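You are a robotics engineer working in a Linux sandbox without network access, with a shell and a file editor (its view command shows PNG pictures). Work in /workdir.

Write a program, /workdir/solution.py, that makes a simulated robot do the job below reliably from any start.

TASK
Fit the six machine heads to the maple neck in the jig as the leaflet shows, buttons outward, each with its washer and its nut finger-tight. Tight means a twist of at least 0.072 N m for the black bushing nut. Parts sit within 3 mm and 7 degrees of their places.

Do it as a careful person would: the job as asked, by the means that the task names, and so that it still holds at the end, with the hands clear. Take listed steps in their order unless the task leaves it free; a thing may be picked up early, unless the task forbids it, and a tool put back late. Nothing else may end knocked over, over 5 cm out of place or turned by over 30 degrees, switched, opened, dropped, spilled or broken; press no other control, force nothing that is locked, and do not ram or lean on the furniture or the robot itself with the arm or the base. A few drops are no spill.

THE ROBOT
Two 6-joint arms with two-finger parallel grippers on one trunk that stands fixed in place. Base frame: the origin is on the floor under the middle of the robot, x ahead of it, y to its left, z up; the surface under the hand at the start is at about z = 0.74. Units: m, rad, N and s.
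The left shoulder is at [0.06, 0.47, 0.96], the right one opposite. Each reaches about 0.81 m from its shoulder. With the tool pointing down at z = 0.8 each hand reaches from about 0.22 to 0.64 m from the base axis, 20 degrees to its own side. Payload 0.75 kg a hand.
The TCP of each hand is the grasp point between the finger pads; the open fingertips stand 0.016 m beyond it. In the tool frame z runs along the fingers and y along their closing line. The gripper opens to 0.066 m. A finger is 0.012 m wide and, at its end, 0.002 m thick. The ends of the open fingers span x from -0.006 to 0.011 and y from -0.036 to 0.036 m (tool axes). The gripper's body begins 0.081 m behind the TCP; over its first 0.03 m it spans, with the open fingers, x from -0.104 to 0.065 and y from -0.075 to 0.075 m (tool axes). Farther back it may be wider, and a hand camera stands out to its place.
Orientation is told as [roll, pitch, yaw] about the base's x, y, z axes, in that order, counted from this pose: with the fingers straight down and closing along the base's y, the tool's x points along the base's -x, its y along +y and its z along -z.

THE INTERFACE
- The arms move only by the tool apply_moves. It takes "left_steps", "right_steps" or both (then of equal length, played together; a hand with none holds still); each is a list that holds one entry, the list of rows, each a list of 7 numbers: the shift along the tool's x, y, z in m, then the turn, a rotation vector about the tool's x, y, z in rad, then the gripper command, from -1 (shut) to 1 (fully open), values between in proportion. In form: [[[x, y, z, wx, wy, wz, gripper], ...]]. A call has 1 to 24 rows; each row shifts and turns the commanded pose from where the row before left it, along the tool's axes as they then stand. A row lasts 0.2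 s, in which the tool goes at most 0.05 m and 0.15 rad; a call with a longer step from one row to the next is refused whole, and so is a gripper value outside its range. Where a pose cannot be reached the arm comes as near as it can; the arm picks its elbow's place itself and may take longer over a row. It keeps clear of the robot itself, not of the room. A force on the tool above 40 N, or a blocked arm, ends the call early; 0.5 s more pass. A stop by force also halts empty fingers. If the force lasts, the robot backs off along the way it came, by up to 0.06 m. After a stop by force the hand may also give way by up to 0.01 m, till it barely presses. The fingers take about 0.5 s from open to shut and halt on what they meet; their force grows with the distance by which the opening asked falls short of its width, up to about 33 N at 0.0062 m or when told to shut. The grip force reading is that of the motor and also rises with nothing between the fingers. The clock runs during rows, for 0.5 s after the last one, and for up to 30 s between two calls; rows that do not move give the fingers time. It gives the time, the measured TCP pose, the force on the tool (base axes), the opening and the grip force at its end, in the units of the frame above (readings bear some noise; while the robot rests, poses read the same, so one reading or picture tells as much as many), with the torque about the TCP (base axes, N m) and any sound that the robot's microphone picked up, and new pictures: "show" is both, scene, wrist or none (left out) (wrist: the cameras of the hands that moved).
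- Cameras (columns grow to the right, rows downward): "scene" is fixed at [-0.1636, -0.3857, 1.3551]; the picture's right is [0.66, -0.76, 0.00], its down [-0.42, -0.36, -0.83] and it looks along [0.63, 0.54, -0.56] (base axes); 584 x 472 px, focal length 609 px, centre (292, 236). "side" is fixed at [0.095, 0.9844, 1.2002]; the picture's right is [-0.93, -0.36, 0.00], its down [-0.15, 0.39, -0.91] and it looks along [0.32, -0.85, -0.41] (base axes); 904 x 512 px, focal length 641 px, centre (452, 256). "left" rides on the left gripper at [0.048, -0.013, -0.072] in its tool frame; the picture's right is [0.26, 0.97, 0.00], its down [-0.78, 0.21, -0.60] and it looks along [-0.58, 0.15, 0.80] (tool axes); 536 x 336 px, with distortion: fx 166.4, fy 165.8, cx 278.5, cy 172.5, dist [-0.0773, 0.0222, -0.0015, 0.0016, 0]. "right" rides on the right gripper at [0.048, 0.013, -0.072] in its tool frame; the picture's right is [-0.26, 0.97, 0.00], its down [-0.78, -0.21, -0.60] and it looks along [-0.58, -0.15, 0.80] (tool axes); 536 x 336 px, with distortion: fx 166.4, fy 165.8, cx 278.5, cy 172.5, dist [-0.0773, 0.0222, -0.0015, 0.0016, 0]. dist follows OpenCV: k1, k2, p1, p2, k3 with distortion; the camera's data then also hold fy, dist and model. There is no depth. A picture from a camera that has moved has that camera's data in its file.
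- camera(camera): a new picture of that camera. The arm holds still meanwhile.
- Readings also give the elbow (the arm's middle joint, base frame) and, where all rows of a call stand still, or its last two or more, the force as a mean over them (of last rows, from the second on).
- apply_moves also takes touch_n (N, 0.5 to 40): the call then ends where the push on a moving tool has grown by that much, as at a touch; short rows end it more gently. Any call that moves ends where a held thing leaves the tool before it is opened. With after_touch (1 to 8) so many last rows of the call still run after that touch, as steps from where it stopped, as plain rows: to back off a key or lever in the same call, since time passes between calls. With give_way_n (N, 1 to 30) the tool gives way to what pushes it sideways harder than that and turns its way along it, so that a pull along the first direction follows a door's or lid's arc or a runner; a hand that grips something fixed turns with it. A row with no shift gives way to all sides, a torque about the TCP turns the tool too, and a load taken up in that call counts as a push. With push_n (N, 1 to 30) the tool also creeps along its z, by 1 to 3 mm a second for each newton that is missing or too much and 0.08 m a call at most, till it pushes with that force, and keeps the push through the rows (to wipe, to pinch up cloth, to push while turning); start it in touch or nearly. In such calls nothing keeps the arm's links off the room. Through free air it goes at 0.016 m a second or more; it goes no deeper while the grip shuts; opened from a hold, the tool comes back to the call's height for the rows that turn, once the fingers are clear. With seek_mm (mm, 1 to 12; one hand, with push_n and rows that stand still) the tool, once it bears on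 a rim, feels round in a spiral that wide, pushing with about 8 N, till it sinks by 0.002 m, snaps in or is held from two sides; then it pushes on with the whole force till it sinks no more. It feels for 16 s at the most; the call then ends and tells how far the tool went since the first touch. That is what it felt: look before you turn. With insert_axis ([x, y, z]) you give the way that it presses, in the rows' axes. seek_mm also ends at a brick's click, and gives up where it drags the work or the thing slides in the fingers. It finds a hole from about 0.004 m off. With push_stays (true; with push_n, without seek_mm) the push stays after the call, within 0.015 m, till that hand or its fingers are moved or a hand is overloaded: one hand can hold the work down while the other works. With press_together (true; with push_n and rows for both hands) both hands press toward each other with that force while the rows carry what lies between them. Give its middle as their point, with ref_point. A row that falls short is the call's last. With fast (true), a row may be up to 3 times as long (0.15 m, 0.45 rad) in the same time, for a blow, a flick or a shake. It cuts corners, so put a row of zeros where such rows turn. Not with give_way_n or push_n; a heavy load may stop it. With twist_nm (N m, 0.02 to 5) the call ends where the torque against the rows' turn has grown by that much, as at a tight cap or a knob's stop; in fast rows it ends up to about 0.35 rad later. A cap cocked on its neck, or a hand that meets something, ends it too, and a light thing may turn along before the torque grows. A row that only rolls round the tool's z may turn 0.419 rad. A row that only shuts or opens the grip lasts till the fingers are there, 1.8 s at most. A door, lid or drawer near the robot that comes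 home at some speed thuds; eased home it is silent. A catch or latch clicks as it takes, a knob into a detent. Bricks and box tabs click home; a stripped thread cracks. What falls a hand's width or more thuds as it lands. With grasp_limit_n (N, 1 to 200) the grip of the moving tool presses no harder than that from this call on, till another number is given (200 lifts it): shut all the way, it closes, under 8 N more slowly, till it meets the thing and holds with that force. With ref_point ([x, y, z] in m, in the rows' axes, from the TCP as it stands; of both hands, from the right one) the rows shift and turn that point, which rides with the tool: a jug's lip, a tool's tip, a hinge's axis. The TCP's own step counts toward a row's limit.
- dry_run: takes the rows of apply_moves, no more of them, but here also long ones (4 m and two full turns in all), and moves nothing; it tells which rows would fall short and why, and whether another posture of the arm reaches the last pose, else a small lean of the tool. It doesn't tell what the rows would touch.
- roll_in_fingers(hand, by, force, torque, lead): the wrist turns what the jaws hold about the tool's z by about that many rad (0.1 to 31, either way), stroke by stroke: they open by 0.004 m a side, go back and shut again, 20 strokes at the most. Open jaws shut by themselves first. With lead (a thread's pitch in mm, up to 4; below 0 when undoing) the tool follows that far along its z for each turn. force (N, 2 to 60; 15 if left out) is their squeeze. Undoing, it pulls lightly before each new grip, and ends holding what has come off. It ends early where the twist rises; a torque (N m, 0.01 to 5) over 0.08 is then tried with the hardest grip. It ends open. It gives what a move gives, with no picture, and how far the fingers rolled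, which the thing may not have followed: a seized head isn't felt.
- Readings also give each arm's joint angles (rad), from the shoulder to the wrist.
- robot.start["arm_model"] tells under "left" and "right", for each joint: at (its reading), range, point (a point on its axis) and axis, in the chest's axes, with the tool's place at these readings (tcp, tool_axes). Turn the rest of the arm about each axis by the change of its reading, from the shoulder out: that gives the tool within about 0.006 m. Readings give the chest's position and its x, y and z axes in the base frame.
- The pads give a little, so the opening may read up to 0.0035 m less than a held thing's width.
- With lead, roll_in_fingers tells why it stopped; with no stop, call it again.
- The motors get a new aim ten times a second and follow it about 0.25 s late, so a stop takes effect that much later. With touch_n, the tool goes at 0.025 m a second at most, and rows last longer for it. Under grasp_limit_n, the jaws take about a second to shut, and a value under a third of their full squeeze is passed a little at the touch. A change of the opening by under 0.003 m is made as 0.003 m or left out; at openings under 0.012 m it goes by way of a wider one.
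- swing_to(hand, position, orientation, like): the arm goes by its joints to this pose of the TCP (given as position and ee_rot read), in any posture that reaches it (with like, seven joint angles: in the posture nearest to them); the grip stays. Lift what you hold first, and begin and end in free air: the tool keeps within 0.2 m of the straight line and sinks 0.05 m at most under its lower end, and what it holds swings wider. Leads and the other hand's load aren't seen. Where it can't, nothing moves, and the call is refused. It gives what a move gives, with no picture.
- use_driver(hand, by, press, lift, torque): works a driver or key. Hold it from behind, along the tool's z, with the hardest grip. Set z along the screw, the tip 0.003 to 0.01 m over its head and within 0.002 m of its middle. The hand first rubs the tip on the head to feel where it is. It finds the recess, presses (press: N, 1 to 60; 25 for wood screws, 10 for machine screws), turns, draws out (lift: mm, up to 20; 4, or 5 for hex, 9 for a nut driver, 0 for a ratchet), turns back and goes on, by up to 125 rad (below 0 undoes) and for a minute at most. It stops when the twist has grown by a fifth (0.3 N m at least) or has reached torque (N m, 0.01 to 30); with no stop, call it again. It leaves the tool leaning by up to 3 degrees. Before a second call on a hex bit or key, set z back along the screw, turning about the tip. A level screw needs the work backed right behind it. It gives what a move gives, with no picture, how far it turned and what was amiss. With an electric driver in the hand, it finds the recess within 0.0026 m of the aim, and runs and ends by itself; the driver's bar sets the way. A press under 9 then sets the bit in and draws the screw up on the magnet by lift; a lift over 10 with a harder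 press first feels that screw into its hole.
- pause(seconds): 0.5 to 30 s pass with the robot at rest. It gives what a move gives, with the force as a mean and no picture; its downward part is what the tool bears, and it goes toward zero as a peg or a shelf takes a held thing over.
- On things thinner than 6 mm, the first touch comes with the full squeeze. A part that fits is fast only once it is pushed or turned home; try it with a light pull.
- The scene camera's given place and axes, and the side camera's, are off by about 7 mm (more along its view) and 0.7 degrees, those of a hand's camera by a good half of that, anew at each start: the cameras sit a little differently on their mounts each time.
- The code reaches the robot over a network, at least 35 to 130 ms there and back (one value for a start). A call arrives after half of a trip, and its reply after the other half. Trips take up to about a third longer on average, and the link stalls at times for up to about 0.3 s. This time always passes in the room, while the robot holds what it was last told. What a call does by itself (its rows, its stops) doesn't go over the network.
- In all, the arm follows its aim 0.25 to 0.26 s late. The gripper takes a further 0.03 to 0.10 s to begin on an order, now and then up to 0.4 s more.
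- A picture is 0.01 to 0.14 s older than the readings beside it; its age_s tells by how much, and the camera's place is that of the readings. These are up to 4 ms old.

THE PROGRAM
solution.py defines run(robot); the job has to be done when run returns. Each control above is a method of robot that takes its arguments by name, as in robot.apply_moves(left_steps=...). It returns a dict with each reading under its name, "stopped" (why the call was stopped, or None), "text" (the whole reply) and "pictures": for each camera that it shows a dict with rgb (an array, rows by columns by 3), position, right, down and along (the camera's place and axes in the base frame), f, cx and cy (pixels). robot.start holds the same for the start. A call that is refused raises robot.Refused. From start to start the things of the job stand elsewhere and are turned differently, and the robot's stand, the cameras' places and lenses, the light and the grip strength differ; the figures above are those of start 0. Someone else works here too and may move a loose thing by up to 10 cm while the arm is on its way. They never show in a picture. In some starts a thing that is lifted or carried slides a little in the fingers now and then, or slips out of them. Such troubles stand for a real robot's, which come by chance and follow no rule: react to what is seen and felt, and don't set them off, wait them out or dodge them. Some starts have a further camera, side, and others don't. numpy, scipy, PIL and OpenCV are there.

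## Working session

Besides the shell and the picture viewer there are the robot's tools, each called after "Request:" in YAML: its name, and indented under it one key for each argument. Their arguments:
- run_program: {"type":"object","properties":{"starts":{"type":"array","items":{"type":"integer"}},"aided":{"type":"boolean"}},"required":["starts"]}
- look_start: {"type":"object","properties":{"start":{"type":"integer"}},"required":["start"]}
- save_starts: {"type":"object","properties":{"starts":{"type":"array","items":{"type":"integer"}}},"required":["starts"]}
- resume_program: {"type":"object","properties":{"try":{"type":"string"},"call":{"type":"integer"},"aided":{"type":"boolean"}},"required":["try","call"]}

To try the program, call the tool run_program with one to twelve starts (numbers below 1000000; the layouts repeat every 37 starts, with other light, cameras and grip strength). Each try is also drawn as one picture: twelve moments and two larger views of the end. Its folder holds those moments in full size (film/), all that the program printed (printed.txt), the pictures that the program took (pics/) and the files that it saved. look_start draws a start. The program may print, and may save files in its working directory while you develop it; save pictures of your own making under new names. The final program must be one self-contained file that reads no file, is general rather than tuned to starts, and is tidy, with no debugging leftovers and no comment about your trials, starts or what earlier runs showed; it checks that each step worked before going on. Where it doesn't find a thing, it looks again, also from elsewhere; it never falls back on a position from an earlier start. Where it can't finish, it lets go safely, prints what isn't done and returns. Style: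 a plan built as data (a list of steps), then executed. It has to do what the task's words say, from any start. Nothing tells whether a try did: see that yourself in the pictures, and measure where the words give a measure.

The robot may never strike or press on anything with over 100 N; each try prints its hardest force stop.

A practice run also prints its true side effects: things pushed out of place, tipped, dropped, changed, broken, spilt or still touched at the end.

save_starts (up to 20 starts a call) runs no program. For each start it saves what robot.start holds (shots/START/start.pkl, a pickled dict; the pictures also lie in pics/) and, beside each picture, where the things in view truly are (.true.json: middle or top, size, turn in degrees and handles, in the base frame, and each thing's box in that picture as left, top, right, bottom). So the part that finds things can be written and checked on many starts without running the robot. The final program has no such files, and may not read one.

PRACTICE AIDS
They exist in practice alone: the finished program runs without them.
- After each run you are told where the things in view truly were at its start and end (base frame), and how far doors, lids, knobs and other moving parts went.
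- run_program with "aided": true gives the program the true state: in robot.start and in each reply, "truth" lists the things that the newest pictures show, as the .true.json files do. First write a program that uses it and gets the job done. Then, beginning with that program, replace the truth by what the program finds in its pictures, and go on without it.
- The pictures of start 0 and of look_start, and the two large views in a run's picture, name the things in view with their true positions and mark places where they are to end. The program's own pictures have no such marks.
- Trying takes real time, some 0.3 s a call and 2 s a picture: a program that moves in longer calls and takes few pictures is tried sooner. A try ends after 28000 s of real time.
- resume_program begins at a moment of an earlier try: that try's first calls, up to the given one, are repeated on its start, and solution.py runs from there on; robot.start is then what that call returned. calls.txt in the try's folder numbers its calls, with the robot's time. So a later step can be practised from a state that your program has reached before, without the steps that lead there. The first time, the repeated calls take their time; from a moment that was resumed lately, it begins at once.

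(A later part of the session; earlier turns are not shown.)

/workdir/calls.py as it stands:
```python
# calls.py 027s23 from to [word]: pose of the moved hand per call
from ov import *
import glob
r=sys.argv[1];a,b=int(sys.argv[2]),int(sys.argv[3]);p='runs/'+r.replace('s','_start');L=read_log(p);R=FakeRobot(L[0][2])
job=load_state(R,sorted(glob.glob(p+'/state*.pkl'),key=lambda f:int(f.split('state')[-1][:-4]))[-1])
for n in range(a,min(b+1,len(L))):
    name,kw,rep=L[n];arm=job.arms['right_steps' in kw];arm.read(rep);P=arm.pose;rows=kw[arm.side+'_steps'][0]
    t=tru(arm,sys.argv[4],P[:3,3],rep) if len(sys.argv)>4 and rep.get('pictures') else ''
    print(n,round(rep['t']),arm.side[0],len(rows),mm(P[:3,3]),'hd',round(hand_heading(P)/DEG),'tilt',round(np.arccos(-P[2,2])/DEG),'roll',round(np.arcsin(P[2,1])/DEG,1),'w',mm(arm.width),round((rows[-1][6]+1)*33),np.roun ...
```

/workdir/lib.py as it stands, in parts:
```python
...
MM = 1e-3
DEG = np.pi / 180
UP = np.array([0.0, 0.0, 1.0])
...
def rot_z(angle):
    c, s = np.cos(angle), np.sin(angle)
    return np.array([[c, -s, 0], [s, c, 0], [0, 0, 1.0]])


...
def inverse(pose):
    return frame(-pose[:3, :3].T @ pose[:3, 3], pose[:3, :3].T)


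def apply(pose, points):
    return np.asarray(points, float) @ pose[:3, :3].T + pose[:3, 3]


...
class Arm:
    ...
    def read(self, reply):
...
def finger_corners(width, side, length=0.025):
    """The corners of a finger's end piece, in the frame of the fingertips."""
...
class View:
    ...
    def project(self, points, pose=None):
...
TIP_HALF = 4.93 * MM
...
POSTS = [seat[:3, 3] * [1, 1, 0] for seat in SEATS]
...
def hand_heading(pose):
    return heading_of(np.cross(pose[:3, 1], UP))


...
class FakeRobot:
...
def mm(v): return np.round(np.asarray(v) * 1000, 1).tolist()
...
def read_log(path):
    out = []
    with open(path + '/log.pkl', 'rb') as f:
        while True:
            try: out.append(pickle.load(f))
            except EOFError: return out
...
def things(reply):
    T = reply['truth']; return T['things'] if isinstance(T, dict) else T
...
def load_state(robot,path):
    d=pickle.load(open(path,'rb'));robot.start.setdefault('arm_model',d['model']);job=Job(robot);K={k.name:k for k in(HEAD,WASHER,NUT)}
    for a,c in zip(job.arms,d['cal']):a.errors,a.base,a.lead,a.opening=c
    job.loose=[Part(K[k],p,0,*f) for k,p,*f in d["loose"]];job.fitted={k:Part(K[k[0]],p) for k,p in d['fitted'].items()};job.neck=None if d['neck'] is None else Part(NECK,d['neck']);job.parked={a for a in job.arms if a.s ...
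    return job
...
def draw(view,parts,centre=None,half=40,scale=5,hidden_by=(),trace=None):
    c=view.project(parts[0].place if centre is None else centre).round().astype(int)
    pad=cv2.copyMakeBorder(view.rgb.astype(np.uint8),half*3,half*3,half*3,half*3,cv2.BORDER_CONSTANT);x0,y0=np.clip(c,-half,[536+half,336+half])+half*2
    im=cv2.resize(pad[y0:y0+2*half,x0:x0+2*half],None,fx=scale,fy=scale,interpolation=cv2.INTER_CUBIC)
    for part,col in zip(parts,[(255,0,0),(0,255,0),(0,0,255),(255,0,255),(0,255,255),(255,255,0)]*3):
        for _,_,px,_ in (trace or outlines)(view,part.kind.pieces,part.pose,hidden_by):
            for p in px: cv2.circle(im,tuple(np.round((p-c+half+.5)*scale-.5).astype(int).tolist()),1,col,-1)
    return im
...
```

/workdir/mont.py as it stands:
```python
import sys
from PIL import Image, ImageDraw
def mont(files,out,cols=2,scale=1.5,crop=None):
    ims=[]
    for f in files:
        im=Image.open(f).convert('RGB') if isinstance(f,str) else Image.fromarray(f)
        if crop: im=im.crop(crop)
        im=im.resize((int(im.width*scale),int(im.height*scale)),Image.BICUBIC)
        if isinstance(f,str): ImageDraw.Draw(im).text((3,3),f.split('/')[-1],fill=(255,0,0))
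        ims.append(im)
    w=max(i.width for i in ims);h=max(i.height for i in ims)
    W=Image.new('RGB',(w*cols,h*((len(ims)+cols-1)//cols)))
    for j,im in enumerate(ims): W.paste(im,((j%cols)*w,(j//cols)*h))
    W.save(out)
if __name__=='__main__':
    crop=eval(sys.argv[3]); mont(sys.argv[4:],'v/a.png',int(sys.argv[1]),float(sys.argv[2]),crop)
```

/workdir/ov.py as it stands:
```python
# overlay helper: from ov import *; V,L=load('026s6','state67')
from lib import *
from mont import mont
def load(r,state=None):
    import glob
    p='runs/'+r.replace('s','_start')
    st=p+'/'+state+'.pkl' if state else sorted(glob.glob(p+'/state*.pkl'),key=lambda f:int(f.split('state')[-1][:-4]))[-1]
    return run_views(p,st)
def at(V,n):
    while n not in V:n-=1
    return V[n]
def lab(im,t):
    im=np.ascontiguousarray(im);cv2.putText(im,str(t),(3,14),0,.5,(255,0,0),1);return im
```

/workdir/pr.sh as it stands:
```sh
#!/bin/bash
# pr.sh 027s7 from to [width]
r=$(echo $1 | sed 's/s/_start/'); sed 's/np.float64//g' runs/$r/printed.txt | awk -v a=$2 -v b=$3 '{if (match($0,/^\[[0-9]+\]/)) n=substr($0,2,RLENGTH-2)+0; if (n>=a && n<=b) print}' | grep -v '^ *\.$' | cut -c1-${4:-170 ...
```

```bash
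cd /workdir; ./pr.sh 027s17 326 490 140 | grep -v 'touch\|survey\|hover\|== rec'; echo; ./pr.sh 027s22 360 470 140 | grep -v 'touch\|survey\|hover\|== rec'; echo;  ./pr.sh 027s25 380 500 140 | grep -v 'touch\|survey\|hover\|== rec'
```

```text
[326] aligned? [0.0, -0.8, 24.4, -3.2, 3.0, -0.8] [0.2, 239.2, 23.6] 0.95 ([-0.7, 242.1, 38.1], -90.0, 0)
[326] == fit washer 1 779
[326] carry washer 1.1 right 24 52 -15 [-123.4, 62.5, -0.1] [22.0, -42.0, 38.0]
[334]   near [0.5, 0.3, -0.0] 0.96
[335]   gripped 0.0 [5.6, 1.3, -0.1]
[342] looked round [-123.4, 62.6, -0.0] [0, 0, 0] [('nut', [-207.8, 87.2, 1.5], (1.0), ''), ('nut', [-110.3, 18.3, -0.0], (1.0), ''), ('sher
fit washer 1: the fingers missed the washer
[342] == fit washer 1 820
[342] carry washer 1.1 right 24 52 -15 [-106.7, 66.0, -0.2] [22.0, -42.0, 38.0]
[351] looked round [-106.7, 66.0, 0.0] [0, 0, 0] [('nut', [-110.7, 17.8, 0.0], (1.0), ''), ('sher', [-163.7, 64.1, 8.2], (1.0), ''), ('sher'
fit washer 1: the washer is not where it was
[351] == fit washer 1 861
[351] carry washer 1.2 right 18 38 0 [-66.2, -120.3, -0.6] [22.0, -42.0, 38.0]
[361]   near [0.5, 0.3, -0.5] 1.0
[362]   gripped 15.8 [4.8, 3.2, 0.2]
[366]   in hand [0.2, -0.0, -0.1] [-0. 11.  0.] 0.71 15.5 [22.8, -43.5, 75.9] ([22.3, -38.9, 78.1], 57.0, 1)
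[369]   over [-0.8, -0.0, 50.8] [-0.4 -1.9 -1.2]
[375]   centred [-1.5, 0.0, 50.8] [ 0.3 -0.9  0.3] 15.5
[378]   on post washer [1.2, -0.3, 38.1] -6 0.48 ([21.3, -37.9, 45.1], 56.0, 30)
[388]   pressed [0.7, 0.6, 43.9] [-0.6  2.1  0.3]
[391]   on post washer [0.9, -0.2, 38.1] -4 0.92 ([22.3, -37.9, 40.1], 54.0, 0)
[391] == fit washer 2 929
[391] carry washer 1.6 right 30 52 -15 [-98.8, 107.1, -0.2] [22.0, 0.0, 38.0]
[398]   near [-0.2, 0.0, 0.0] 1.0
[401]   near [0.1, -0.2, 0.2] 1.0
[404]   near [0.2, 0.2, -0.4] 0.98
[405]   gripped 15.5 [6.3, 4.7, -0.6]
[409]   in hand [0.2, -0.0, 0.1] [-1.  8.  2.] 0.9 15.5 [20.8, -2.0, 76.6] ([21.3, 3.1, 78.1], 103.0, 0)
[411]   over [1.8, 1.4, 58.2] [ 0.1 -2.1 -1.2]
[413]   centred [-0.2, -0.3, 53.2] [-0.3 -1.4  0.5] 15.5
[416]   on post washer [-0.5, -0.2, 37.9] 8 0.84 ([20.3, 3.1, 40.1], 109.0, 0)
[416] == fit washer 3 966
[416] carry washer 2.6 left 36 338 -15 [-80.2, 51.8, -0.4] [22.0, 42.0, 38.0]
[429]   near [-1.4, 0.4, 0.7] 0.95
[433]   near [0.1, -0.0, -0.3] 0.83
[434]   gripped 15.8 [6.0, 0.5, -0.3]
[438]   in hand [-2.1, -0.0, 0.2] [ 1.  1. -1.] 0.9 15.8 [23.9, 43.0, 76.0] ([25.3, 46.1, 76.1], 76.0, 2)
[440]   over [1.6, -0.8, 58.9] [-0.5 -3.6 -0.8]
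[446]   centred [0.7, -0.9, 55.7] [-0.  -2.9 -2.4] 15.8
[449]   on post washer [0.0, 0.0, 38.0] 0 0.0 ([22.3, 45.1, 55.1], 64.0, 67)
[455]   pressed [-2.0, -0.5, 39.5] [ 0.1  3.  -0.5]
[458]   on post washer [0.0, 0.0, 38.0] 0 0.0 ([33.3, 33.1, 40.1], 11.0, 180)
[463]   pressed [-0.8, 0.4, 41.0] [-0.   2.  -0.5]
[466]   on post washer [0.0, 0.0, 38.0] 0 0.0 ([33.3, 33.1, 40.1], 11.0, 180)
[473]   pressed [-1.6, -1.4, 39.7] [-0.3  3.1 -0.2]
[479]   on post washer [0.0, 0.0, 38.0] 0 0.0 ([33.3, 33.1, 40.1], 11.0, 180)
fit washer 3: the washer does not lie on the headstock
[479] == fit washer 3 1074
[479] carry washer 4.4 right 36 22 22 [-163.7, 64.1, 8.2] [22.0, 42.0, 38.0]
[488]   near [0.3, -0.1, 0.2] 1.0
[489]   gripped 15.5 [6.4, 1.1, -1.0]

[364]   centred [0.8, -0.4, 56.4] [-0.   0.2  1. ] 15.6
[367]   on post washer [1.1, 0.6, 38.1] -6 0.57 ([28.5, -38.7, 47.3], 72.0, 32)
[377]   pressed [-0.1, -1.9, 40.6] [-0.1  1.4 -1.1]
[380]   on post washer [-0.7, -0.7, 37.9] 12 0.97 ([27.5, -38.7, 42.3], 64.0, 0)
[380] == fit washer 2 830
[380] carry washer 1.4 left 24 15 -60 [-75.6, 191.3, -0.7] [22.0, 0.0, 38.0]
[390]   near [-0.5, -0.2, 0.1] 0.94
[391]   gripped 15.6 [5.4, 1.7, 0.1]
[395]   in hand [-1.9, -0.1, 0.3] [ 0. -1.  0.] 0.9 15.6 [23.8, 1.7, 76.6] ([32.4, 3.3, 80.3], 24.0, 2)
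[399]   over [2.1, -2.5, 57.9] [ 0.5 -2.5 -1.2]
[405]   centred [-0.4, 0.5, 53.3] [-0.3 -0.6  0.1] 15.6
[408]   on post washer [0.7, -0.2, 38.1] -13 0.25 ([29.4, 2.3, 57.3], 37.0, 68)
[415]   pressed [0.1, -0.1, 38.5] [-0.1  3.1 -0.4]
[418]   on post washer [0.3, -0.3, 38.0] -4 0.24 ([39.4, -7.6, 42.3], 67.0, 180)
[422]   pressed [0.6, -0.2, 40.9] [-0.1  2.5 -0.3]
[425]   on post washer [0.7, 0.1, 38.1] -2 0.34 ([39.4, -7.6, 42.3], 67.0, 180)
[431]   pressed [0.6, -0.4, 41.3] [-0.5  2.6  0.1]
[434]   on post washer [1.1, -0.2, 38.1] 4 0.37 ([39.4, -7.6, 42.3], 67.0, 180)
fit washer 2: the washer does not lie on the headstock
[434] == fit washer 2 915
[434] carry washer 1.4 left 24 15 -60 [-111.0, 168.1, -0.5] [22.0, 0.0, 38.0]
[443]   near [-0.8, -0.1, 0.3] 0.95
[448]   near [0.2, 0.1, 0.0] 1.0
[449]   gripped 13.4 [4.8, 2.6, 0.5]
[453] looked round [-112.3, 167.4, 0.3] [0, 1, 0] [('nut', [-175.9, 204.3, 0.0], (1.0), ''), ('nut', [-85.4, 115.6, -0.1], (1.0), ''), ('nut
fit washer 2: the fingers missed the washer
[453] == fit washer 2 952
[453] carry washer 1.4 right 24 7 38 [-94.2, -108.1, 1.0] [22.0, 0.0, 38.0]
[461]   near [-0.5, -0.2, 0.7] 0.95
[462]   gripped 15.6 [6.1, -1.5, -0.6]
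[466]   in hand [-2.0, 0.1, 0.3] [ 1. -2. -0.] 0.82 15.6 [24.4, -0.5, 74.4] ([31.4, 4.3, 77.3], 113.0, 1)

[381]   over [0.3, 0.7, 56.4] [ 0.4 -2.2 -1.2]
[382]   centred [-0.2, 0.4, 53.6] [ 0.2 -1.1  0.3] 15.6
[385]   on post washer [0.9, 0.0, 38.1] 0 0.96 ([20.1, -44.3, 38.8], 58.0, 0)
[385] == fit washer 2 857
[385] carry washer 2.4 left 36 352 -38 [-83.6, -12.5, -0.1] [22.0, 0.0, 38.0]
[395]   near [-1.0, -0.0, 0.7] 0.88
[396]   gripped 15.6 [7.0, -0.4, -1.6]
[400]   in hand [0.1, -0.0, 0.1] [ 0.  4. -1.] 0.67 15.6 [20.8, 2.8, 68.4] ([22.8, -2.4, 67.8], 70.0, 1)
[402]   over [0.9, -2.0, 57.8] [ 0.5 -2.5 -1.7]
[408]   centred [0.9, -0.6, 54.0] [-0.  -2.3 -1.8] 15.6
[411]   on post washer [0.0, 0.0, 38.0] 0 0.0 ([23.8, -4.4, 52.8], 52.0, 75)
[419]   pressed [-0.4, -0.7, 40.7] [0.2 1.7 1.1]
[422]   on post washer [0.0, 0.0, 38.0] 0 0.0 ([33.6, -14.6, 38.8], 31.0, 180)
[426]   pressed [1.2, -1.0, 39.5] [-0.2  2.2 -0.1]
[429]   on post washer [0.0, 0.0, 38.0] 0 0.0 ([33.6, -14.6, 38.8], 31.0, 180)
[435]   pressed [-2.1, 0.7, 42.4] [-0.5  3.  -0.5]
[438]   on post washer [0.0, 0.0, 38.0] 0 0.0 ([33.6, -14.6, 38.8], 31.0, 180)
fit washer 2: the washer does not lie on the headstock
[438] == fit washer 2 948
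[438] carry washer 2.5 left 36 188 128 [-193.1, 86.3, -0.5] [22.0, 0.0, 38.0]
[447]   near [0.1, 0.0, -0.2] 0.89
[448]   gripped 13.5 [2.7, -0.0, 1.9]
[453] looked round [-191.9, 86.5, -0.2] [0, 1, 0] [('sher', [-109.9, 154.8, -0.4], (1.0), ''), ('sher', [-150.2, 61.9, -0.6], (1.0), ''), ('
fit washer 2: the fingers missed the washer
[453] == fit washer 2 982
[453] carry washer 2.5 left 36 60 -105 [-109.9, 154.8, -0.4] [22.0, 0.0, 38.0]
[463]   near [-0.0, -0.7, 0.0] 0.95
[464]   gripped 0.0 [3.9, 0.1, 1.0]
[469] looked round [-110.4, 152.7, 0.0] [0, 1, 0] [('nut', [-62.0, 261.7, -0.2], (1.0), ''), ('nut', [-108.0, 226.9, -0.0], (1.0), ''), ('sh
fit washer 2: the fingers missed the washer
[469] == fit washer 2 1020
[469] carry washer 3.5 left 36 30 -75 [-103.8, 160.9, -0.6] [22.0, 0.0, 38.0]
[476]   near [-0.1, -0.4, 0.2] 0.91
[477]   gripped 0.0 [4.8, 0.6, 0.1]
[482] looked round [-105.2, 159.0, 0.2] [0, 1, 0] [('nut', [-62.5, 261.7, -0.1], (1.0), ''), ('nut', [-108.3, 227.1, -0.2], (1.0), ''), ('sh
fit washer 2: the fingers missed the washer
[482] == fit washer 2 1054
[482] carry washer 2.5 left 36 60 -105 [-94.7, 165.8, -0.7] [22.0, 0.0, 38.0]
[489]   near [-0.1, -0.3, -0.1] 1.0
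[490]   gripped 15.6 [4.4, 1.6, 0.4]
fit washer 2: the washer slipped out of the fingers
[495] LOST washer [24.0, 1.0, 74.7] ([33.6, -14.6, 38.8], 31.0, 180)
```

```bash
cd /workdir; python3 calls.py 027s27 353 363 washer | cut -c1-140; python3 calls.py 027s27 397 405 washer| cut -c1-140; python3 calls.py 027s25 390 411 washer | cut -c1-140; cat > t41.py <<'EOF'
from ov import *
ims=[]
for a in sys.argv[1:]:
    r,ns=a.split(':');V,L=load(r)
    for n in map(int,ns.split(',')):
        v=at(V,n);im=draw(v,[],centre=apply(v.tips,[0,0,0.002]),half=45,scale=4)
        c=v.project(apply(v.tips,[0,0,0.002])).round().astype(int)
        for side in (-1,1):
            for p in v.project(apply(v.tips,finger_corners(v.width,side)[:4])):cv2.circle(im,tuple(np.round((p-c+45+.5)*4-.5).astype(int).tolist()),1,(0,255,0),-1)
        ims.append(lab(im,f'{r}:{n}'))
mont(ims,'v/a.png',4,1)
EOF
python3 t41.py 027s27:361,384,403,441,417,423,505,510 027s25:395,400,447,463
```

```text
353 806 l 14 [-121.3, -57.1, 31.8] hd -30 tilt 36 roll -0.2 w 26.8 27 [ 0.2 -1.8 -0.7] P   ([-121.5, -48.5, 1.3], 64.0, 0)
354 807 l 2 [-121.2, -56.8, 24.4] hd -30 tilt 36 roll -0.2 w 26.8 27 [ 0.1 -1.8  0.4]    
355 808 l 3 [-120.3, -56.3, 11.8] hd -30 tilt 36 roll 0.0 w 26.8 27 [ 0.3 -2.1  0.1]    
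356 809 l 1 [-120.3, -56.0, 6.1] hd -30 tilt 36 roll 0.2 w 26.8 27 [-0.3 -2.3  0.2]    
357 810 l 3 [-119.8, -56.5, 3.9] hd -30 tilt 36 roll 0.1 w 26.4 27 [ 0.2 -3.1  0.1]    
358 811 l 3 [-119.8, -57.9, 3.8] hd -30 tilt 36 roll -0.1 w 27.0 27 [ 0.4 -3.2  0.3] P   ([-121.5, -48.5, 1.3], 64.0, 0)
359 812 l 2 [-121.2, -56.1, 7.2] hd -30 tilt 36 roll -0.2 w 26.8 27 [ 0.3  3.7 -0.1]    
360 813 l 3 [-120.4, -55.4, 4.0] hd -30 tilt 36 roll 0.1 w 26.8 27 [-0.1 -3.3 -0.9]    
361 814 l 3 [-120.1, -56.0, 3.9] hd -30 tilt 36 roll -0.0 w 27.0 27 [-0.6 -3.3  0.4] P   ([-121.5, -48.5, 1.3], 64.0, 0)
362 816 l 1 [-119.9, -58.0, 3.9] hd -30 tilt 36 roll -0.1 w 0.4 0 [-0.  -2.4 -0.2]    
363 817 l 1 [-122.5, -60.1, 3.8] hd -30 tilt 36 roll -0.2 w 27.2 27 [-0.  -2.1  0.1]    
397 916 l 7 [-128.2, 193.6, 27.2] hd 67 tilt 36 roll 0.6 w 27.0 27 [ 0.2 -1.4 -0.9] P   ([-127.4, 197.5, 1.3], 62.0, 0)
398 917 l 1 [-127.7, 194.9, 20.4] hd 68 tilt 36 roll 0.4 w 27.0 27 [ 0.2 -2.   0.3]    
399 918 l 2 [-127.5, 194.5, 10.3] hd 68 tilt 36 roll 0.4 w 27.0 27 [-0.  -1.6  0.8]    
400 918 l 1 [-127.4, 194.6, 4.6] hd 68 tilt 36 roll 0.5 w 27.0 27 [ 0.6 -1.3  0.8]    
401 919 l 1 [-126.3, 192.8, 5.1] hd 68 tilt 36 roll 0.0 w 27.0 27 [-0.1  2.5  0.6]    
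402 920 l 2 [-126.0, 192.4, 3.6] hd 68 tilt 36 roll -0.2 w 27.4 27 [ 0.4 -2.9 -0.7]    
403 921 l 3 [-125.8, 192.4, 3.7] hd 67 tilt 36 roll -0.2 w 27.6 27 [ 1.  -4.5 -1.1] P   ([-127.4, 197.5, 1.3], 62.0, 0)
404 924 l 1 [-126.8, 191.6, 3.4] hd 67 tilt 36 roll 0.0 w 0.0 0 [ 1.  -4.9 -1.6]    
405 925 l 1 [-122.3, 189.0, 3.8] hd 67 tilt 36 roll -1.3 w 26.0 27 [ 0.3 -4.  -2.8]    
390 875 l 14 [-82.7, -14.5, 30.7] hd -8 tilt 36 roll -0.4 w 26.7 27 [ 0.1 -1.5 -1.1] P   ([-84.4, -13.7, -0.2], 110.0, 0)
391 876 l 2 [-83.1, -11.0, 21.8] hd -7 tilt 36 roll 0.3 w 26.7 27 [-0.2 -0.8  1.3]    
392 877 l 2 [-82.8, -10.6, 9.8] hd -7 tilt 35 roll 0.5 w 26.7 27 [ 0.2 -1.5  1. ]    
393 878 l 1 [-81.9, -12.8, 5.2] hd -7 tilt 36 roll 0.0 w 26.7 27 [-0.1 -1.2 -0.1]    
394 879 l 2 [-81.3, -13.7, 3.6] hd -8 tilt 36 roll -0.0 w 27.0 27 [ 0.3 -3.4  0.3]    
395 880 l 3 [-81.2, -14.1, 3.6] hd -8 tilt 36 roll -0.0 w 26.4 27 [ 0.3 -3.4  0.3] P   ([-84.4, -13.7, -0.2], 110.0, 0)
396 881 l 1 [-78.6, -13.4, 3.6] hd -8 tilt 36 roll -0.2 w 15.6 0 [ 0.5 -2.5 -0.3]    
397 883 l 3 [-79.1, -13.5, 51.5] hd -8 tilt 36 roll -0.2 w 15.6 0 [ 0.   3.2 -0.4]    
398 887 l 18 [-93.9, -3.7, 33.1] hd -45 tilt 37 roll 0.3 w 15.6 0 [-0.2 -1.5 -1.2]    
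399 888 l 3 [-95.4, -0.2, 68.2] hd -45 tilt 35 roll 0.6 w 15.6 0 [0.3 3.  1.5]    
400 892 l 15 [25.5, -1.9, 71.3] hd -45 tilt 35 roll -0.3 w 15.6 0 [ 0.3 -1.2  1. ] P   ([22.8, -2.4, 67.8], 70.0, 1)
401 893 l 2 [27.0, -4.5, 65.0] hd -45 tilt 36 roll -0.2 w 15.6 0 [-0.3 -1.4  0.1]    
402 894 l 3 [27.5, -6.6, 60.9] hd -45 tilt 37 roll -0.3 w 15.6 0 [ 0.5 -2.5 -1.7]    
403 895 l 1 [27.3, -5.9, 60.1] hd -45 tilt 37 roll 0.0 w 15.9 0 [-0.5 -2.9 -0.3]    
404 896 l 1 [27.5, -5.7, 59.5] hd -44 tilt 37 roll -0.0 w 15.9 0 [ 0.5 -3.3 -1. ]    
405 897 l 1 [27.3, -5.4, 56.9] hd -45 tilt 36 roll 0.4 w 15.9 0 [-0.3 -4.5 -2. ]    
406 898 l 1 [27.6, -5.3, 57.1] hd -45 tilt 36 roll 0.4 w 15.6 0 [-0.1 -2.2 -1.2]    
407 899 l 1 [27.6, -5.3, 57.0] hd -45 tilt 36 roll 0.4 w 15.6 0 [ 0.3 -2.7 -1.6]    
408 900 l 1 [27.6, -5.3, 57.0] hd -45 tilt 36 roll 0.3 w 15.6 0 [-0.  -2.3 -1.8]    
409 901 l 1 [26.9, -4.7, 56.1] hd -45 tilt 36 roll 0.2 w 26.7 27 [ 0.1 -1.3 -0.8]    
410 902 l 2 [25.4, -2.4, 70.9] hd -44 tilt 35 roll 0.1 w 26.7 27 [0.  3.3 1.5]    
411 903 l 2 [25.5, -2.3, 71.7] hd -44 tilt 35 roll 0.1 w 26.7 27 [-0.   2.6  1.4] P   ([23.8, -4.4, 52.8], 52.0, 75)
```

View /workdir/v/a.png

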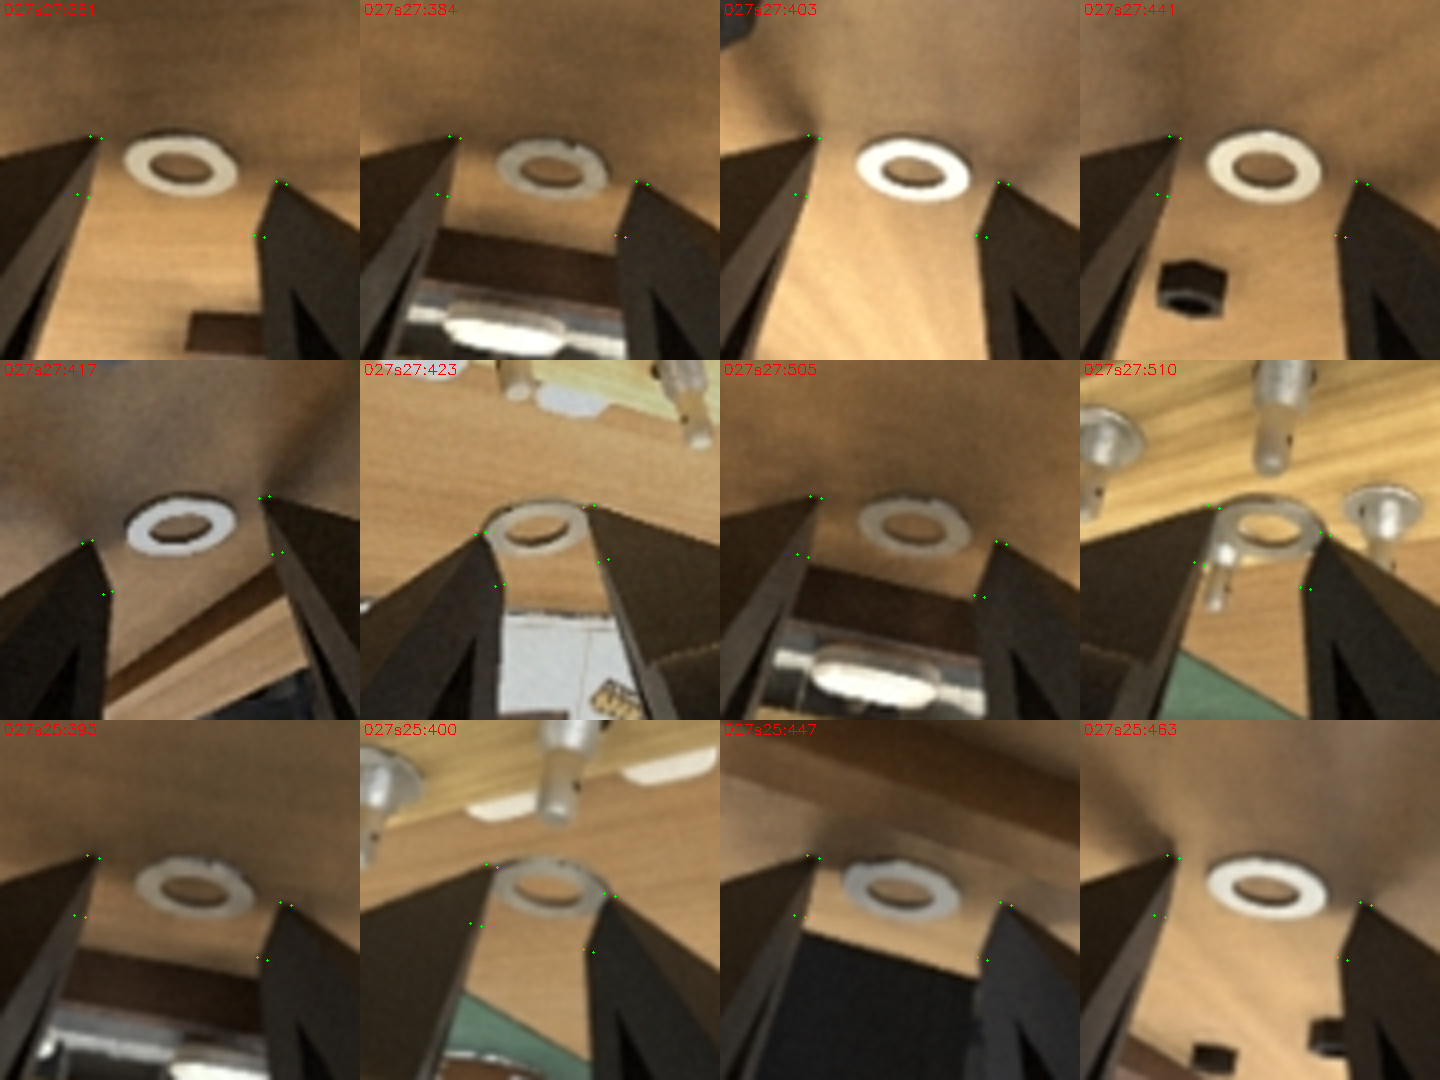

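```bash
cd /workdir; python3 - <<'EOF'
import json,glob
T=json.load(open(glob.glob('shots/0/pics/*scene.true.json')[0]))
T=T['things'] if isinstance(T,dict) else T
for t in T[:4]+T[-1:]:print(t)
EOF
cat > tr.py <<'EOF'
from ov import *
import glob,re
def opened(r):
    p='runs/'+r.replace('s','_start');L=read_log(p);R=FakeRobot(L[0][2])
    job=load_state(R,sorted(glob.glob(p+'/state*.pkl'),key=lambda f:int(f.split('state')[-1][:-4]))[-1])
    o=inverse(job.arms[0].base)[:3,3];o=np.array([round((o[0]-.012)/.05)*.05+.012,round((o[1]-.005)/.05)*.05+.005,.74])
    lines=[(int(m.group(1)),m.group(2)) for l in open(p+'/printed.txt') for m in [re.match(r'\[(\d+)\] (.*)',l.replace('np.float64',''))] if m]
    def arm(n):
        a=job.arms['right_steps' in L[n][1]];a.read(L[n][2]);return a
    def true(n,word,near):
        T=[(np.array(t['centre'])-o,t['yaw'],t['tilt']) for t in things(L[n][2]) if word in t['name']]
        return min(T,key=lambda t:np.linalg.norm(t[0]-near)) if T else (np.full(3,np.nan),0,0)
    return L,job,lines,arm,true
def nums(s):return [float(x) for x in re.findall(r'-?\d+\.?\d*',s)]
EOF
cat > t42.py <<'EOF'
from tr import *
for s in (4,11,12,17,20,22,25,27,31):
    L,job,lines,arm,true=opened(f'027s{s}')
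    ws=[true(len(L)-8,'washer',p+.039*UP)[0]-p for p in POSTS];print('s',s,'seated',mm(np.median(ws,0)))
    for i,(n,l) in enumerate(lines):
        if l.startswith('carry'):kind=l.split()[1];cl=l
        if l.startswith('  gripped') and kind==sys.argv[1]:
            a=arm(n-1);P=a.pose;h=hand_heading(P);tilt=np.arccos(-P[2,2]);H=rot_z(h).T
            def corner(P):return apply(P,[TIP_HALF,0,0])
            c=corner(P);t0=true(n-1,kind,c)[0];est=apply(arm(n).pose,np.array(nums(l)[1:4])*MM)
            row=f"{n} {a.side[0]} t{tilt/DEG:2.0f} w{nums(l)[0]:4.1f} cz{c[2]*1e3:4.1f} est-c{mm(H@(est-c))} true-c{mm(H@(t0-c))}"
            nxt=[(m,x) for m,x in lines[i+1:i+8] if x.startswith('  in hand') or x.startswith('carry')]
            if nxt and nxt[0][1].startswith('  in'):
                m,x=nxt[0];D=[]
                for k in range(m,m+2):
                    P=arm(k).pose;D.append(rot_z(hand_heading(P)).T@(true(k,kind,corner(P))[0]-corner(P)))
                P=arm(m).pose;e=rot_z(hand_heading(P)).T@(np.array(nums(x)[8:11])*MM-corner(P))
                row+=f" | {mm(P[:2,3])} est{mm(e)} true{mm(np.mean(D,0))} q{nums(x)[6]}"
            print(row)
EOF
python3 t42.py washer
```

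```text
{'name': 'maple guitar neck', 'centre': [0.592, 0.18, 0.753], 'size': [0.662, 0.074, 0.027], 'yaw': -90.0, 'tilt': 0, 'foot_top_z': [0.74, 0.767], 'box': [208, 163, 512, 316]}
{'name': 'black machine head', 'centre': [0.371, 0.18, 0.763], 'size': [0.021, 0.052, 0.047], 'yaw': -167.0, 'tilt': 0, 'foot_top_z': [0.74, 0.787], 'box': [238, 263, 270, 294]}
{'name': 'steel washer', 'centre': [0.286, 0.175, 0.741], 'size': [0.018, 0.018, 0.002], 'yaw': 82.0, 'tilt': 0, 'foot_top_z': [0.74, 0.742], 'box': [212, 313, 224, 321]}
{'name': 'black machine head', 'centre': [0.343, 0.553, 0.763], 'size': [0.021, 0.052, 0.047], 'yaw': -58.0, 'tilt': 0, 'foot_top_z': [0.74, 0.787], 'box': [96, 200, 116, 225]}
{'name': 'black bushing nut', 'centre': [0.381, 0.106, 0.743], 'size': [0.014, 0.016, 0.007], 'yaw': 37.0, 'tilt': 0, 'foot_top_z': [0.74, 0.747], 'box': [288, 299, 298, 309]}
s 4 seated [-0.0, 0.0, 40.0]
347 r t 0 w16.0 cz 7.1 est-c[5.9, 0.3, 0.0] true-c[5.9, -0.2, 1.9] | [20.5, -44.6] est[5.6, 0.0, -0.2] true[6.9, 0.4, 1.7] q0.87
366 r t 6 w15.6 cz-0.5 est-c[4.8, -1.1, -0.0] true-c[5.0, -2.3, 1.5] | [23.2, 1.4] est[1.6, -0.0, -0.2] true[2.3, 0.7, 1.4] q0.94
398 r t18 w15.6 cz-0.5 est-c[1.7, -1.1, -0.0] true-c[2.9, -0.6, 1.5] | [25.0, 42.0] est[2.1, 0.0, 0.0] true[3.1, 0.1, 1.0] q0.84
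437 r t30 w15.6 cz-0.3 est-c[0.9, 0.2, -0.1] true-c[2.5, 0.2, 1.3] | [-21.1, -37.8] est[-0.4, 0.0, -0.4] true[1.7, 0.1, 0.6] q0.82
465 r t 0 w17.1 cz-0.5 est-c[4.1, -0.9, -0.0] true-c[4.0, 0.0, 1.5] | [-22.5, -1.1] est[4.2, 0.0, -0.3] true[4.8, 0.0, 1.2] q0.89
493 r t18 w15.6 cz-0.3 est-c[1.4, 0.2, 0.0] true-c[0.9, 0.5, 1.3] | [-20.1, 42.4] est[1.6, 0.1, -0.5] true[2.4, 0.5, 1.4] q0.93
s 11 seated [-36.0, 8.0, 47.0]
334 r t 6 w15.7 cz-0.1 est-c[4.7, 0.1, -0.0] true-c[4.9, -0.4, 1.1] | [23.0, -42.2] est[3.8, -0.1, 0.4] true[3.8, 0.2, 1.8] q0.78
357 r t18 w15.7 cz 0.1 est-c[1.0, 0.1, -0.1] true-c[1.7, 0.0, 0.9] | [25.1, 2.4] est[0.5, 0.0, 0.2] true[1.5, -0.2, 0.9] q0.74
381 l t24 w15.7 cz 0.1 est-c[0.3, -0.0, -0.0] true-c[0.7, -0.7, 0.9] | [26.4, 41.0] est[0.2, -0.0, 0.1] true[1.2, -0.0, 0.7] q0.85
417 r t 0 w15.7 cz 7.8 est-c[4.5, 0.0, 0.0] true-c[5.7, 0.4, 1.2] | [-23.0, -43.3] est[5.0, 0.0, 0.2] true[5.2, 0.1, 0.6] q0.82
435 r t18 w15.4 cz 8.0 est-c[1.0, -0.6, -0.0] true-c[0.2, -0.1, 1.0]
453 r t18 w15.7 cz 0.2 est-c[0.9, 0.0, -0.1] true-c[1.2, 0.9, 0.8] | [-18.7, 1.9] est[1.0, -0.0, 0.1] true[2.4, -0.2, 0.2] q0.9
490 r t18 w15.4 cz 0.2 est-c[0.2, 0.6, -0.1] true-c[0.2, 0.2, 0.8] | [-15.5, 45.6] est[-1.0, 0.1, 0.1] true[0.0, 0.6, 0.2] q1.0
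s 12 seated [-0.5, 0.0, 40.0]
469 r t 0 w16.9 cz-0.0 est-c[4.6, 0.1, -0.1] true-c[5.3, 0.2, 1.0] | [23.1, -42.2] est[4.5, 0.1, 0.0] true[4.9, 0.4, 0.6] q0.82
494 r t 6 w15.9 cz-0.1 est-c[3.9, -0.8, -0.0] true-c[3.9, -1.2, 1.1] | [27.3, 1.8] est[3.5, 0.0, 0.2] true[3.9, 0.7, 0.6] q0.85
521 r t18 w15.8 cz 0.3 est-c[-0.2, -0.1, -0.0] true-c[-0.4, -0.4, 0.7] | [26.6, 44.6] est[-1.0, -0.0, 0.2] true[-0.4, 0.2, 1.1] q0.87
544 r t 0 w15.9 cz 7.7 est-c[4.9, -0.5, 0.0] true-c[5.1, -0.7, 1.3] | [-22.6, -41.8] est[5.2, 0.0, -0.1] true[5.2, -0.1, 0.6] q0.89
565 r t30 w15.8 cz 0.4 est-c[0.3, 0.5, -0.1] true-c[0.6, 0.8, 0.6] | [-20.7, 0.1] est[0.7, 0.1, -0.3] true[2.0, 0.1, 0.5] q0.64
598 r t18 w15.8 cz 0.3 est-c[0.5, 1.6, -0.1] true-c[0.8, 1.6, 0.7]
625 r t 6 w15.9 cz 0.0 est-c[3.8, -0.0, -0.0] true-c[4.3, -0.2, 1.0] | [-17.5, 43.3] est[3.8, 0.1, 0.1] true[4.0, 0.1, 0.9] q0.87
s 17 seated [-0.0, -1.0, 40.0]
335 r t24 w 0.0 cz-0.0 est-c[1.5, 0.8, 0.0] true-c[0.7, 0.9, 1.0]
362 r t18 w15.8 cz-0.5 est-c[0.4, 0.2, -0.0] true-c[-0.3, 0.5, 1.5] | [26.5, -40.6] est[-0.0, -0.0, -0.1] true[0.8, 0.3, 1.8] q0.71
405 r t30 w15.5 cz-0.1 est-c[-0.2, 0.3, -0.1] true-c[-0.5, 0.2, 1.1] | [25.4, 1.6] est[-1.5, -0.0, -0.3] true[-0.1, 0.2, 0.9] q0.9
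434 l t36 w15.8 cz 0.5 est-c[1.1, 1.1, -0.1] true-c[3.4, 1.1, 0.5] | [26.5, 41.1] est[0.8, -0.0, 0.7] true[3.2, 0.5, 0.8] q0.9
489 r t36 w15.5 cz 8.2 est-c[0.4, 0.4, 0.0] true-c[0.6, -0.2, 0.8] | [27.2, 45.5] est[-0.7, 0.0, 0.3] true[0.0, 0.2, 1.2] q1.0
525 r t12 w15.8 cz 7.6 est-c[1.0, -0.6, 0.0] true-c[0.7, -0.8, 1.4] | [-17.6, -37.9] est[-0.0, 0.1, 0.0] true[0.0, -0.1, 1.9] q1.0
554 r t18 w15.5 cz 8.0 est-c[0.2, -1.6, -0.1] true-c[-0.2, -2.4, 1.0] | [-16.8, 3.3] est[-0.4, 0.0, 0.1] true[0.0, 0.1, 1.4] q0.96
s 20 seated [-0.0, 0.0, 40.0]
317 r t 0 w15.9 cz-0.3 est-c[5.0, -0.6, -0.0] true-c[5.5, 0.3, 1.3] | [22.4, -43.1] est[5.3, 0.1, -0.4] true[5.3, 0.0, 0.4] q0.81
347 l t 6 w15.9 cz 1.7 est-c[2.6, 1.4, -0.1] true-c[4.0, 1.4, -0.7] | [26.3, -1.9] est[2.2, -0.0, -0.5] true[3.2, 0.0, -1.2] q0.71
377 l t 0 w17.0 cz 1.5 est-c[4.9, 0.3, -0.1] true-c[5.9, 0.3, -0.5] | [23.5, 41.0] est[4.2, -0.0, -0.2] true[5.3, -0.1, -1.2] q0.74
400 l t 6 w15.9 cz 1.6 est-c[2.8, -0.5, 0.0] true-c[4.0, 0.1, -0.6] | [-19.0, -42.9] est[3.1, -0.1, -0.4] true[3.9, 0.1, -1.0] q0.71
429 l t12 w12.3 cz 1.1 est-c[1.9, -0.7, -0.0] true-c[4.3, 0.1, -0.1]
441 l t12 w15.7 cz 1.0 est-c[1.6, -0.6, -0.0] true-c[3.6, 0.7, 0.0]
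465 r t 6 w15.9 cz 0.0 est-c[-1.9, 2.3, 3.4] true-c[-0.6, 2.0, 5.0] | [-127.4, 35.5] est[2.6, -0.0, 0.9] true[0.6, 0.2, 5.6] q0.63
484 r t 0 w15.9 cz-0.1 est-c[4.1, -0.0, -0.1] true-c[4.6, -0.3, 1.1] | [-19.9, 0.2] est[2.9, -0.0, 0.2] true[3.2, -0.1, 0.8] q0.78
521 l t12 w15.7 cz 1.3 est-c[1.5, -0.1, -0.0] true-c[2.6, 0.8, -0.3]
535 l t12 w15.7 cz 1.2 est-c[1.2, 0.7, -0.1] true-c[2.1, 1.9, -0.2]
573 l t12 w15.7 cz 1.2 est-c[2.6, -0.2, -0.1] true-c[4.2, 0.7, -0.2]
607 l t12 w15.9 cz 1.0 est-c[1.0, -0.6, -0.1] true-c[2.1, 0.4, -0.0] | [-19.9, 39.5] est[2.2, -0.2, -0.9] true[3.5, -0.6, -1.3] q0.68
s 22 seated [0.0, 0.0, 40.0]
346 r t18 w15.6 cz 0.5 est-c[1.0, 1.2, -0.0] true-c[0.8, 0.1, 0.5] | [27.0, -38.9] est[1.0, 0.1, 0.3] true[2.3, 0.5, 1.0] q0.78
391 l t24 w15.6 cz 0.2 est-c[1.6, 0.3, -0.1] true-c[3.2, 0.0, 0.8] | [26.0, -0.4] est[1.5, -0.1, 0.2] true[4.2, 0.2, 1.7] q0.9
449 l t24 w13.4 cz 0.5 est-c[1.1, 1.2, -0.1] true-c[2.5, 1.6, 0.5]
462 r t24 w15.6 cz 0.7 est-c[0.8, -0.4, -0.0] true-c[1.8, -1.5, 0.3] | [27.3, 2.2] est[0.6, 0.1, 0.6] true[2.1, 0.7, 1.3] q0.82
501 l t18 w15.6 cz-1.1 est-c[2.0, -1.5, -0.2] true-c[2.5, -0.1, 2.1] | [26.8, 40.1] est[0.3, -0.1, 0.1] true[2.8, -0.5, 1.1] q0.85
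536 l t24 w15.6 cz 0.1 est-c[0.4, -1.5, -0.1] true-c[0.8, -0.4, 0.9] | [-17.8, -45.4] est[-0.5, -0.2, -0.5] true[2.3, -0.0, 1.1] q0.66
568 l t18 w15.8 cz 0.1 est-c[1.5, -0.1, -0.0] true-c[3.3, 0.6, 0.9] | [-17.9, -1.0] est[1.9, -0.1, 0.5] true[4.4, -0.1, 2.0] q0.7
s 25 seated [0.5, 0.0, 40.0]
375 r t30 w15.6 cz 2.2 est-c[0.2, -1.0, -0.3] true-c[1.5, -1.9, -1.2] | [24.5, -38.8] est[0.5, 0.1, 0.2] true[2.7, 0.5, -0.5] q0.83
396 l t36 w15.6 cz 0.7 est-c[-0.1, 0.6, 0.0] true-c[2.1, 0.8, 0.3] | [25.5, -1.9] est[-2.7, 0.0, -0.0] true[1.9, 0.4, 0.7] q0.67
448 l t36 w13.5 cz-0.1 est-c[1.6, -1.1, -0.1] true-c[2.8, -0.8, 1.1]
464 l t36 w 0.0 cz 0.1 est-c[0.6, -0.4, -0.1] true-c[2.7, 0.4, 0.9]
477 l t36 w 0.0 cz 0.3 est-c[0.2, -0.8, -0.2] true-c[2.3, 0.3, 0.7]
490 l t36 w15.6 cz 0.0 est-c[1.4, 1.3, -0.1] true-c[3.5, 2.1, 1.0]
515 l t36 w15.6 cz 0.3 est-c[0.4, 0.8, -0.2] true-c[2.3, 2.2, 0.7] | [27.0, -2.2] est[-1.2, 0.0, -0.2] true[2.5, 0.4, 0.5] q0.7
554 l t24 w16.8 cz 0.2 est-c[-0.0, 1.1, -0.2] true-c[0.5, 1.6, 0.8] | [26.9, 40.1] est[0.4, -0.1, -0.1] true[2.7, 0.3, 1.3] q0.7
588 r t24 w15.6 cz 1.0 est-c[0.8, -0.7, -1.0] true-c[0.1, -1.7, -0.0] | [-20.4, -40.2] est[0.5, 0.1, -2.0] true[1.0, 0.2, -0.7] q0.83
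657 l t24 w15.6 cz-0.5 est-c[2.0, 0.2, -0.1] true-c[1.6, -0.0, 1.5] | [-19.2, -1.7] est[1.0, -0.0, -0.4] true[2.8, 0.4, 0.6] q0.69
s 27 seated [-0.0, -1.0, 40.0]
323 r t30 w15.6 cz 0.6 est-c[0.3, 0.5, -0.1] true-c[1.1, -0.1, 0.4] | [25.8, -40.8] est[0.1, 0.0, -0.0] true[1.1, -0.3, 0.5] q0.9
362 l t36 w 0.4 cz 1.0 est-c[0.1, -1.1, -0.1] true-c[1.9, -0.1, 0.0]
385 l t36 w 0.0 cz 0.8 est-c[0.6, 0.6, -0.1] true-c[2.1, 1.2, 0.2]
404 l t36 w 0.0 cz 0.8 est-c[0.7, 0.8, -0.1] true-c[2.3, 0.6, 0.2]
418 r t36 w15.8 cz 0.4 est-c[0.3, 0.8, -0.1] true-c[1.2, 0.8, 0.6] | [25.9, 1.9] est[1.0, 0.0, -0.1] true[2.7, -0.0, 0.3] q0.84
442 l t30 w11.6 cz 0.7 est-c[0.4, -0.6, -0.0] true-c[1.6, -0.5, 0.3]
458 l t30 w15.8 cz 0.7 est-c[0.5, -0.2, -0.0] true-c[1.8, 0.6, 0.3] | [26.3, 41.4] est[-0.6, -0.0, -0.2] true[2.1, 0.4, -0.2] q0.8
484 r t18 w15.6 cz 8.5 est-c[0.5, -1.0, -0.1] true-c[0.3, -1.5, 0.5] | [-19.6, -40.5] est[0.4, 0.0, -0.5] true[1.3, -0.1, 0.5] q0.89
506 l t36 w15.8 cz 0.7 est-c[-0.3, 0.7, -0.1] true-c[0.9, 1.6, 0.3] | [-19.7, -1.1] est[-1.4, -0.0, -0.6] true[1.2, -0.1, 0.4] q0.69
603 l t30 w15.8 cz 1.0 est-c[0.9, -0.5, -0.1] true-c[2.3, -0.3, -0.0] | [-18.5, -1.3] est[-0.2, -0.1, -0.3] true[2.3, 0.2, -0.2] q0.72
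s 31 seated [-0.5, 0.0, 40.0]
383 r t18 w15.6 cz 0.2 est-c[2.2, 0.5, -0.1] true-c[2.4, 0.1, 0.8] | [25.7, -40.8] est[1.9, 0.0, -0.1] true[2.7, 0.2, 1.1] q0.83
404 r t24 w15.8 cz 0.3 est-c[-0.0, -0.3, -0.1] true-c[0.6, -0.3, 0.7] | [24.2, 3.7] est[0.1, -0.0, -0.1] true[2.2, -0.3, 0.4] q0.79
437 l t18 w15.8 cz 0.2 est-c[0.8, 0.6, -0.0] true-c[1.7, 1.6, 0.8] | [25.6, 38.9] est[1.7, -0.0, 0.4] true[3.8, 0.2, 1.0] q0.91
478 r t12 w 0.0 cz 0.3 est-c[1.9, 0.5, -0.1] true-c[1.9, -0.4, 0.7]
489 r t12 w15.8 cz 0.4 est-c[3.2, 0.3, -0.1] true-c[2.4, 0.1, 0.6] | [-19.0, -39.1] est[1.5, 0.1, 0.0] true[2.1, 0.0, 1.4] q0.94
512 l t18 w15.5 cz 0.4 est-c[1.2, 0.3, -0.1] true-c[1.4, 1.1, 0.6] | [-17.7, -3.7] est[1.2, -0.0, 0.4] true[2.7, 0.3, 0.8] q0.78
562 l t12 w15.8 cz 0.5 est-c[1.5, -0.1, -0.0] true-c[0.8, 1.5, 0.5] | [-19.3, 39.2] est[0.8, -0.1, -0.2] true[2.6, 0.0, 1.5] q0.79
```

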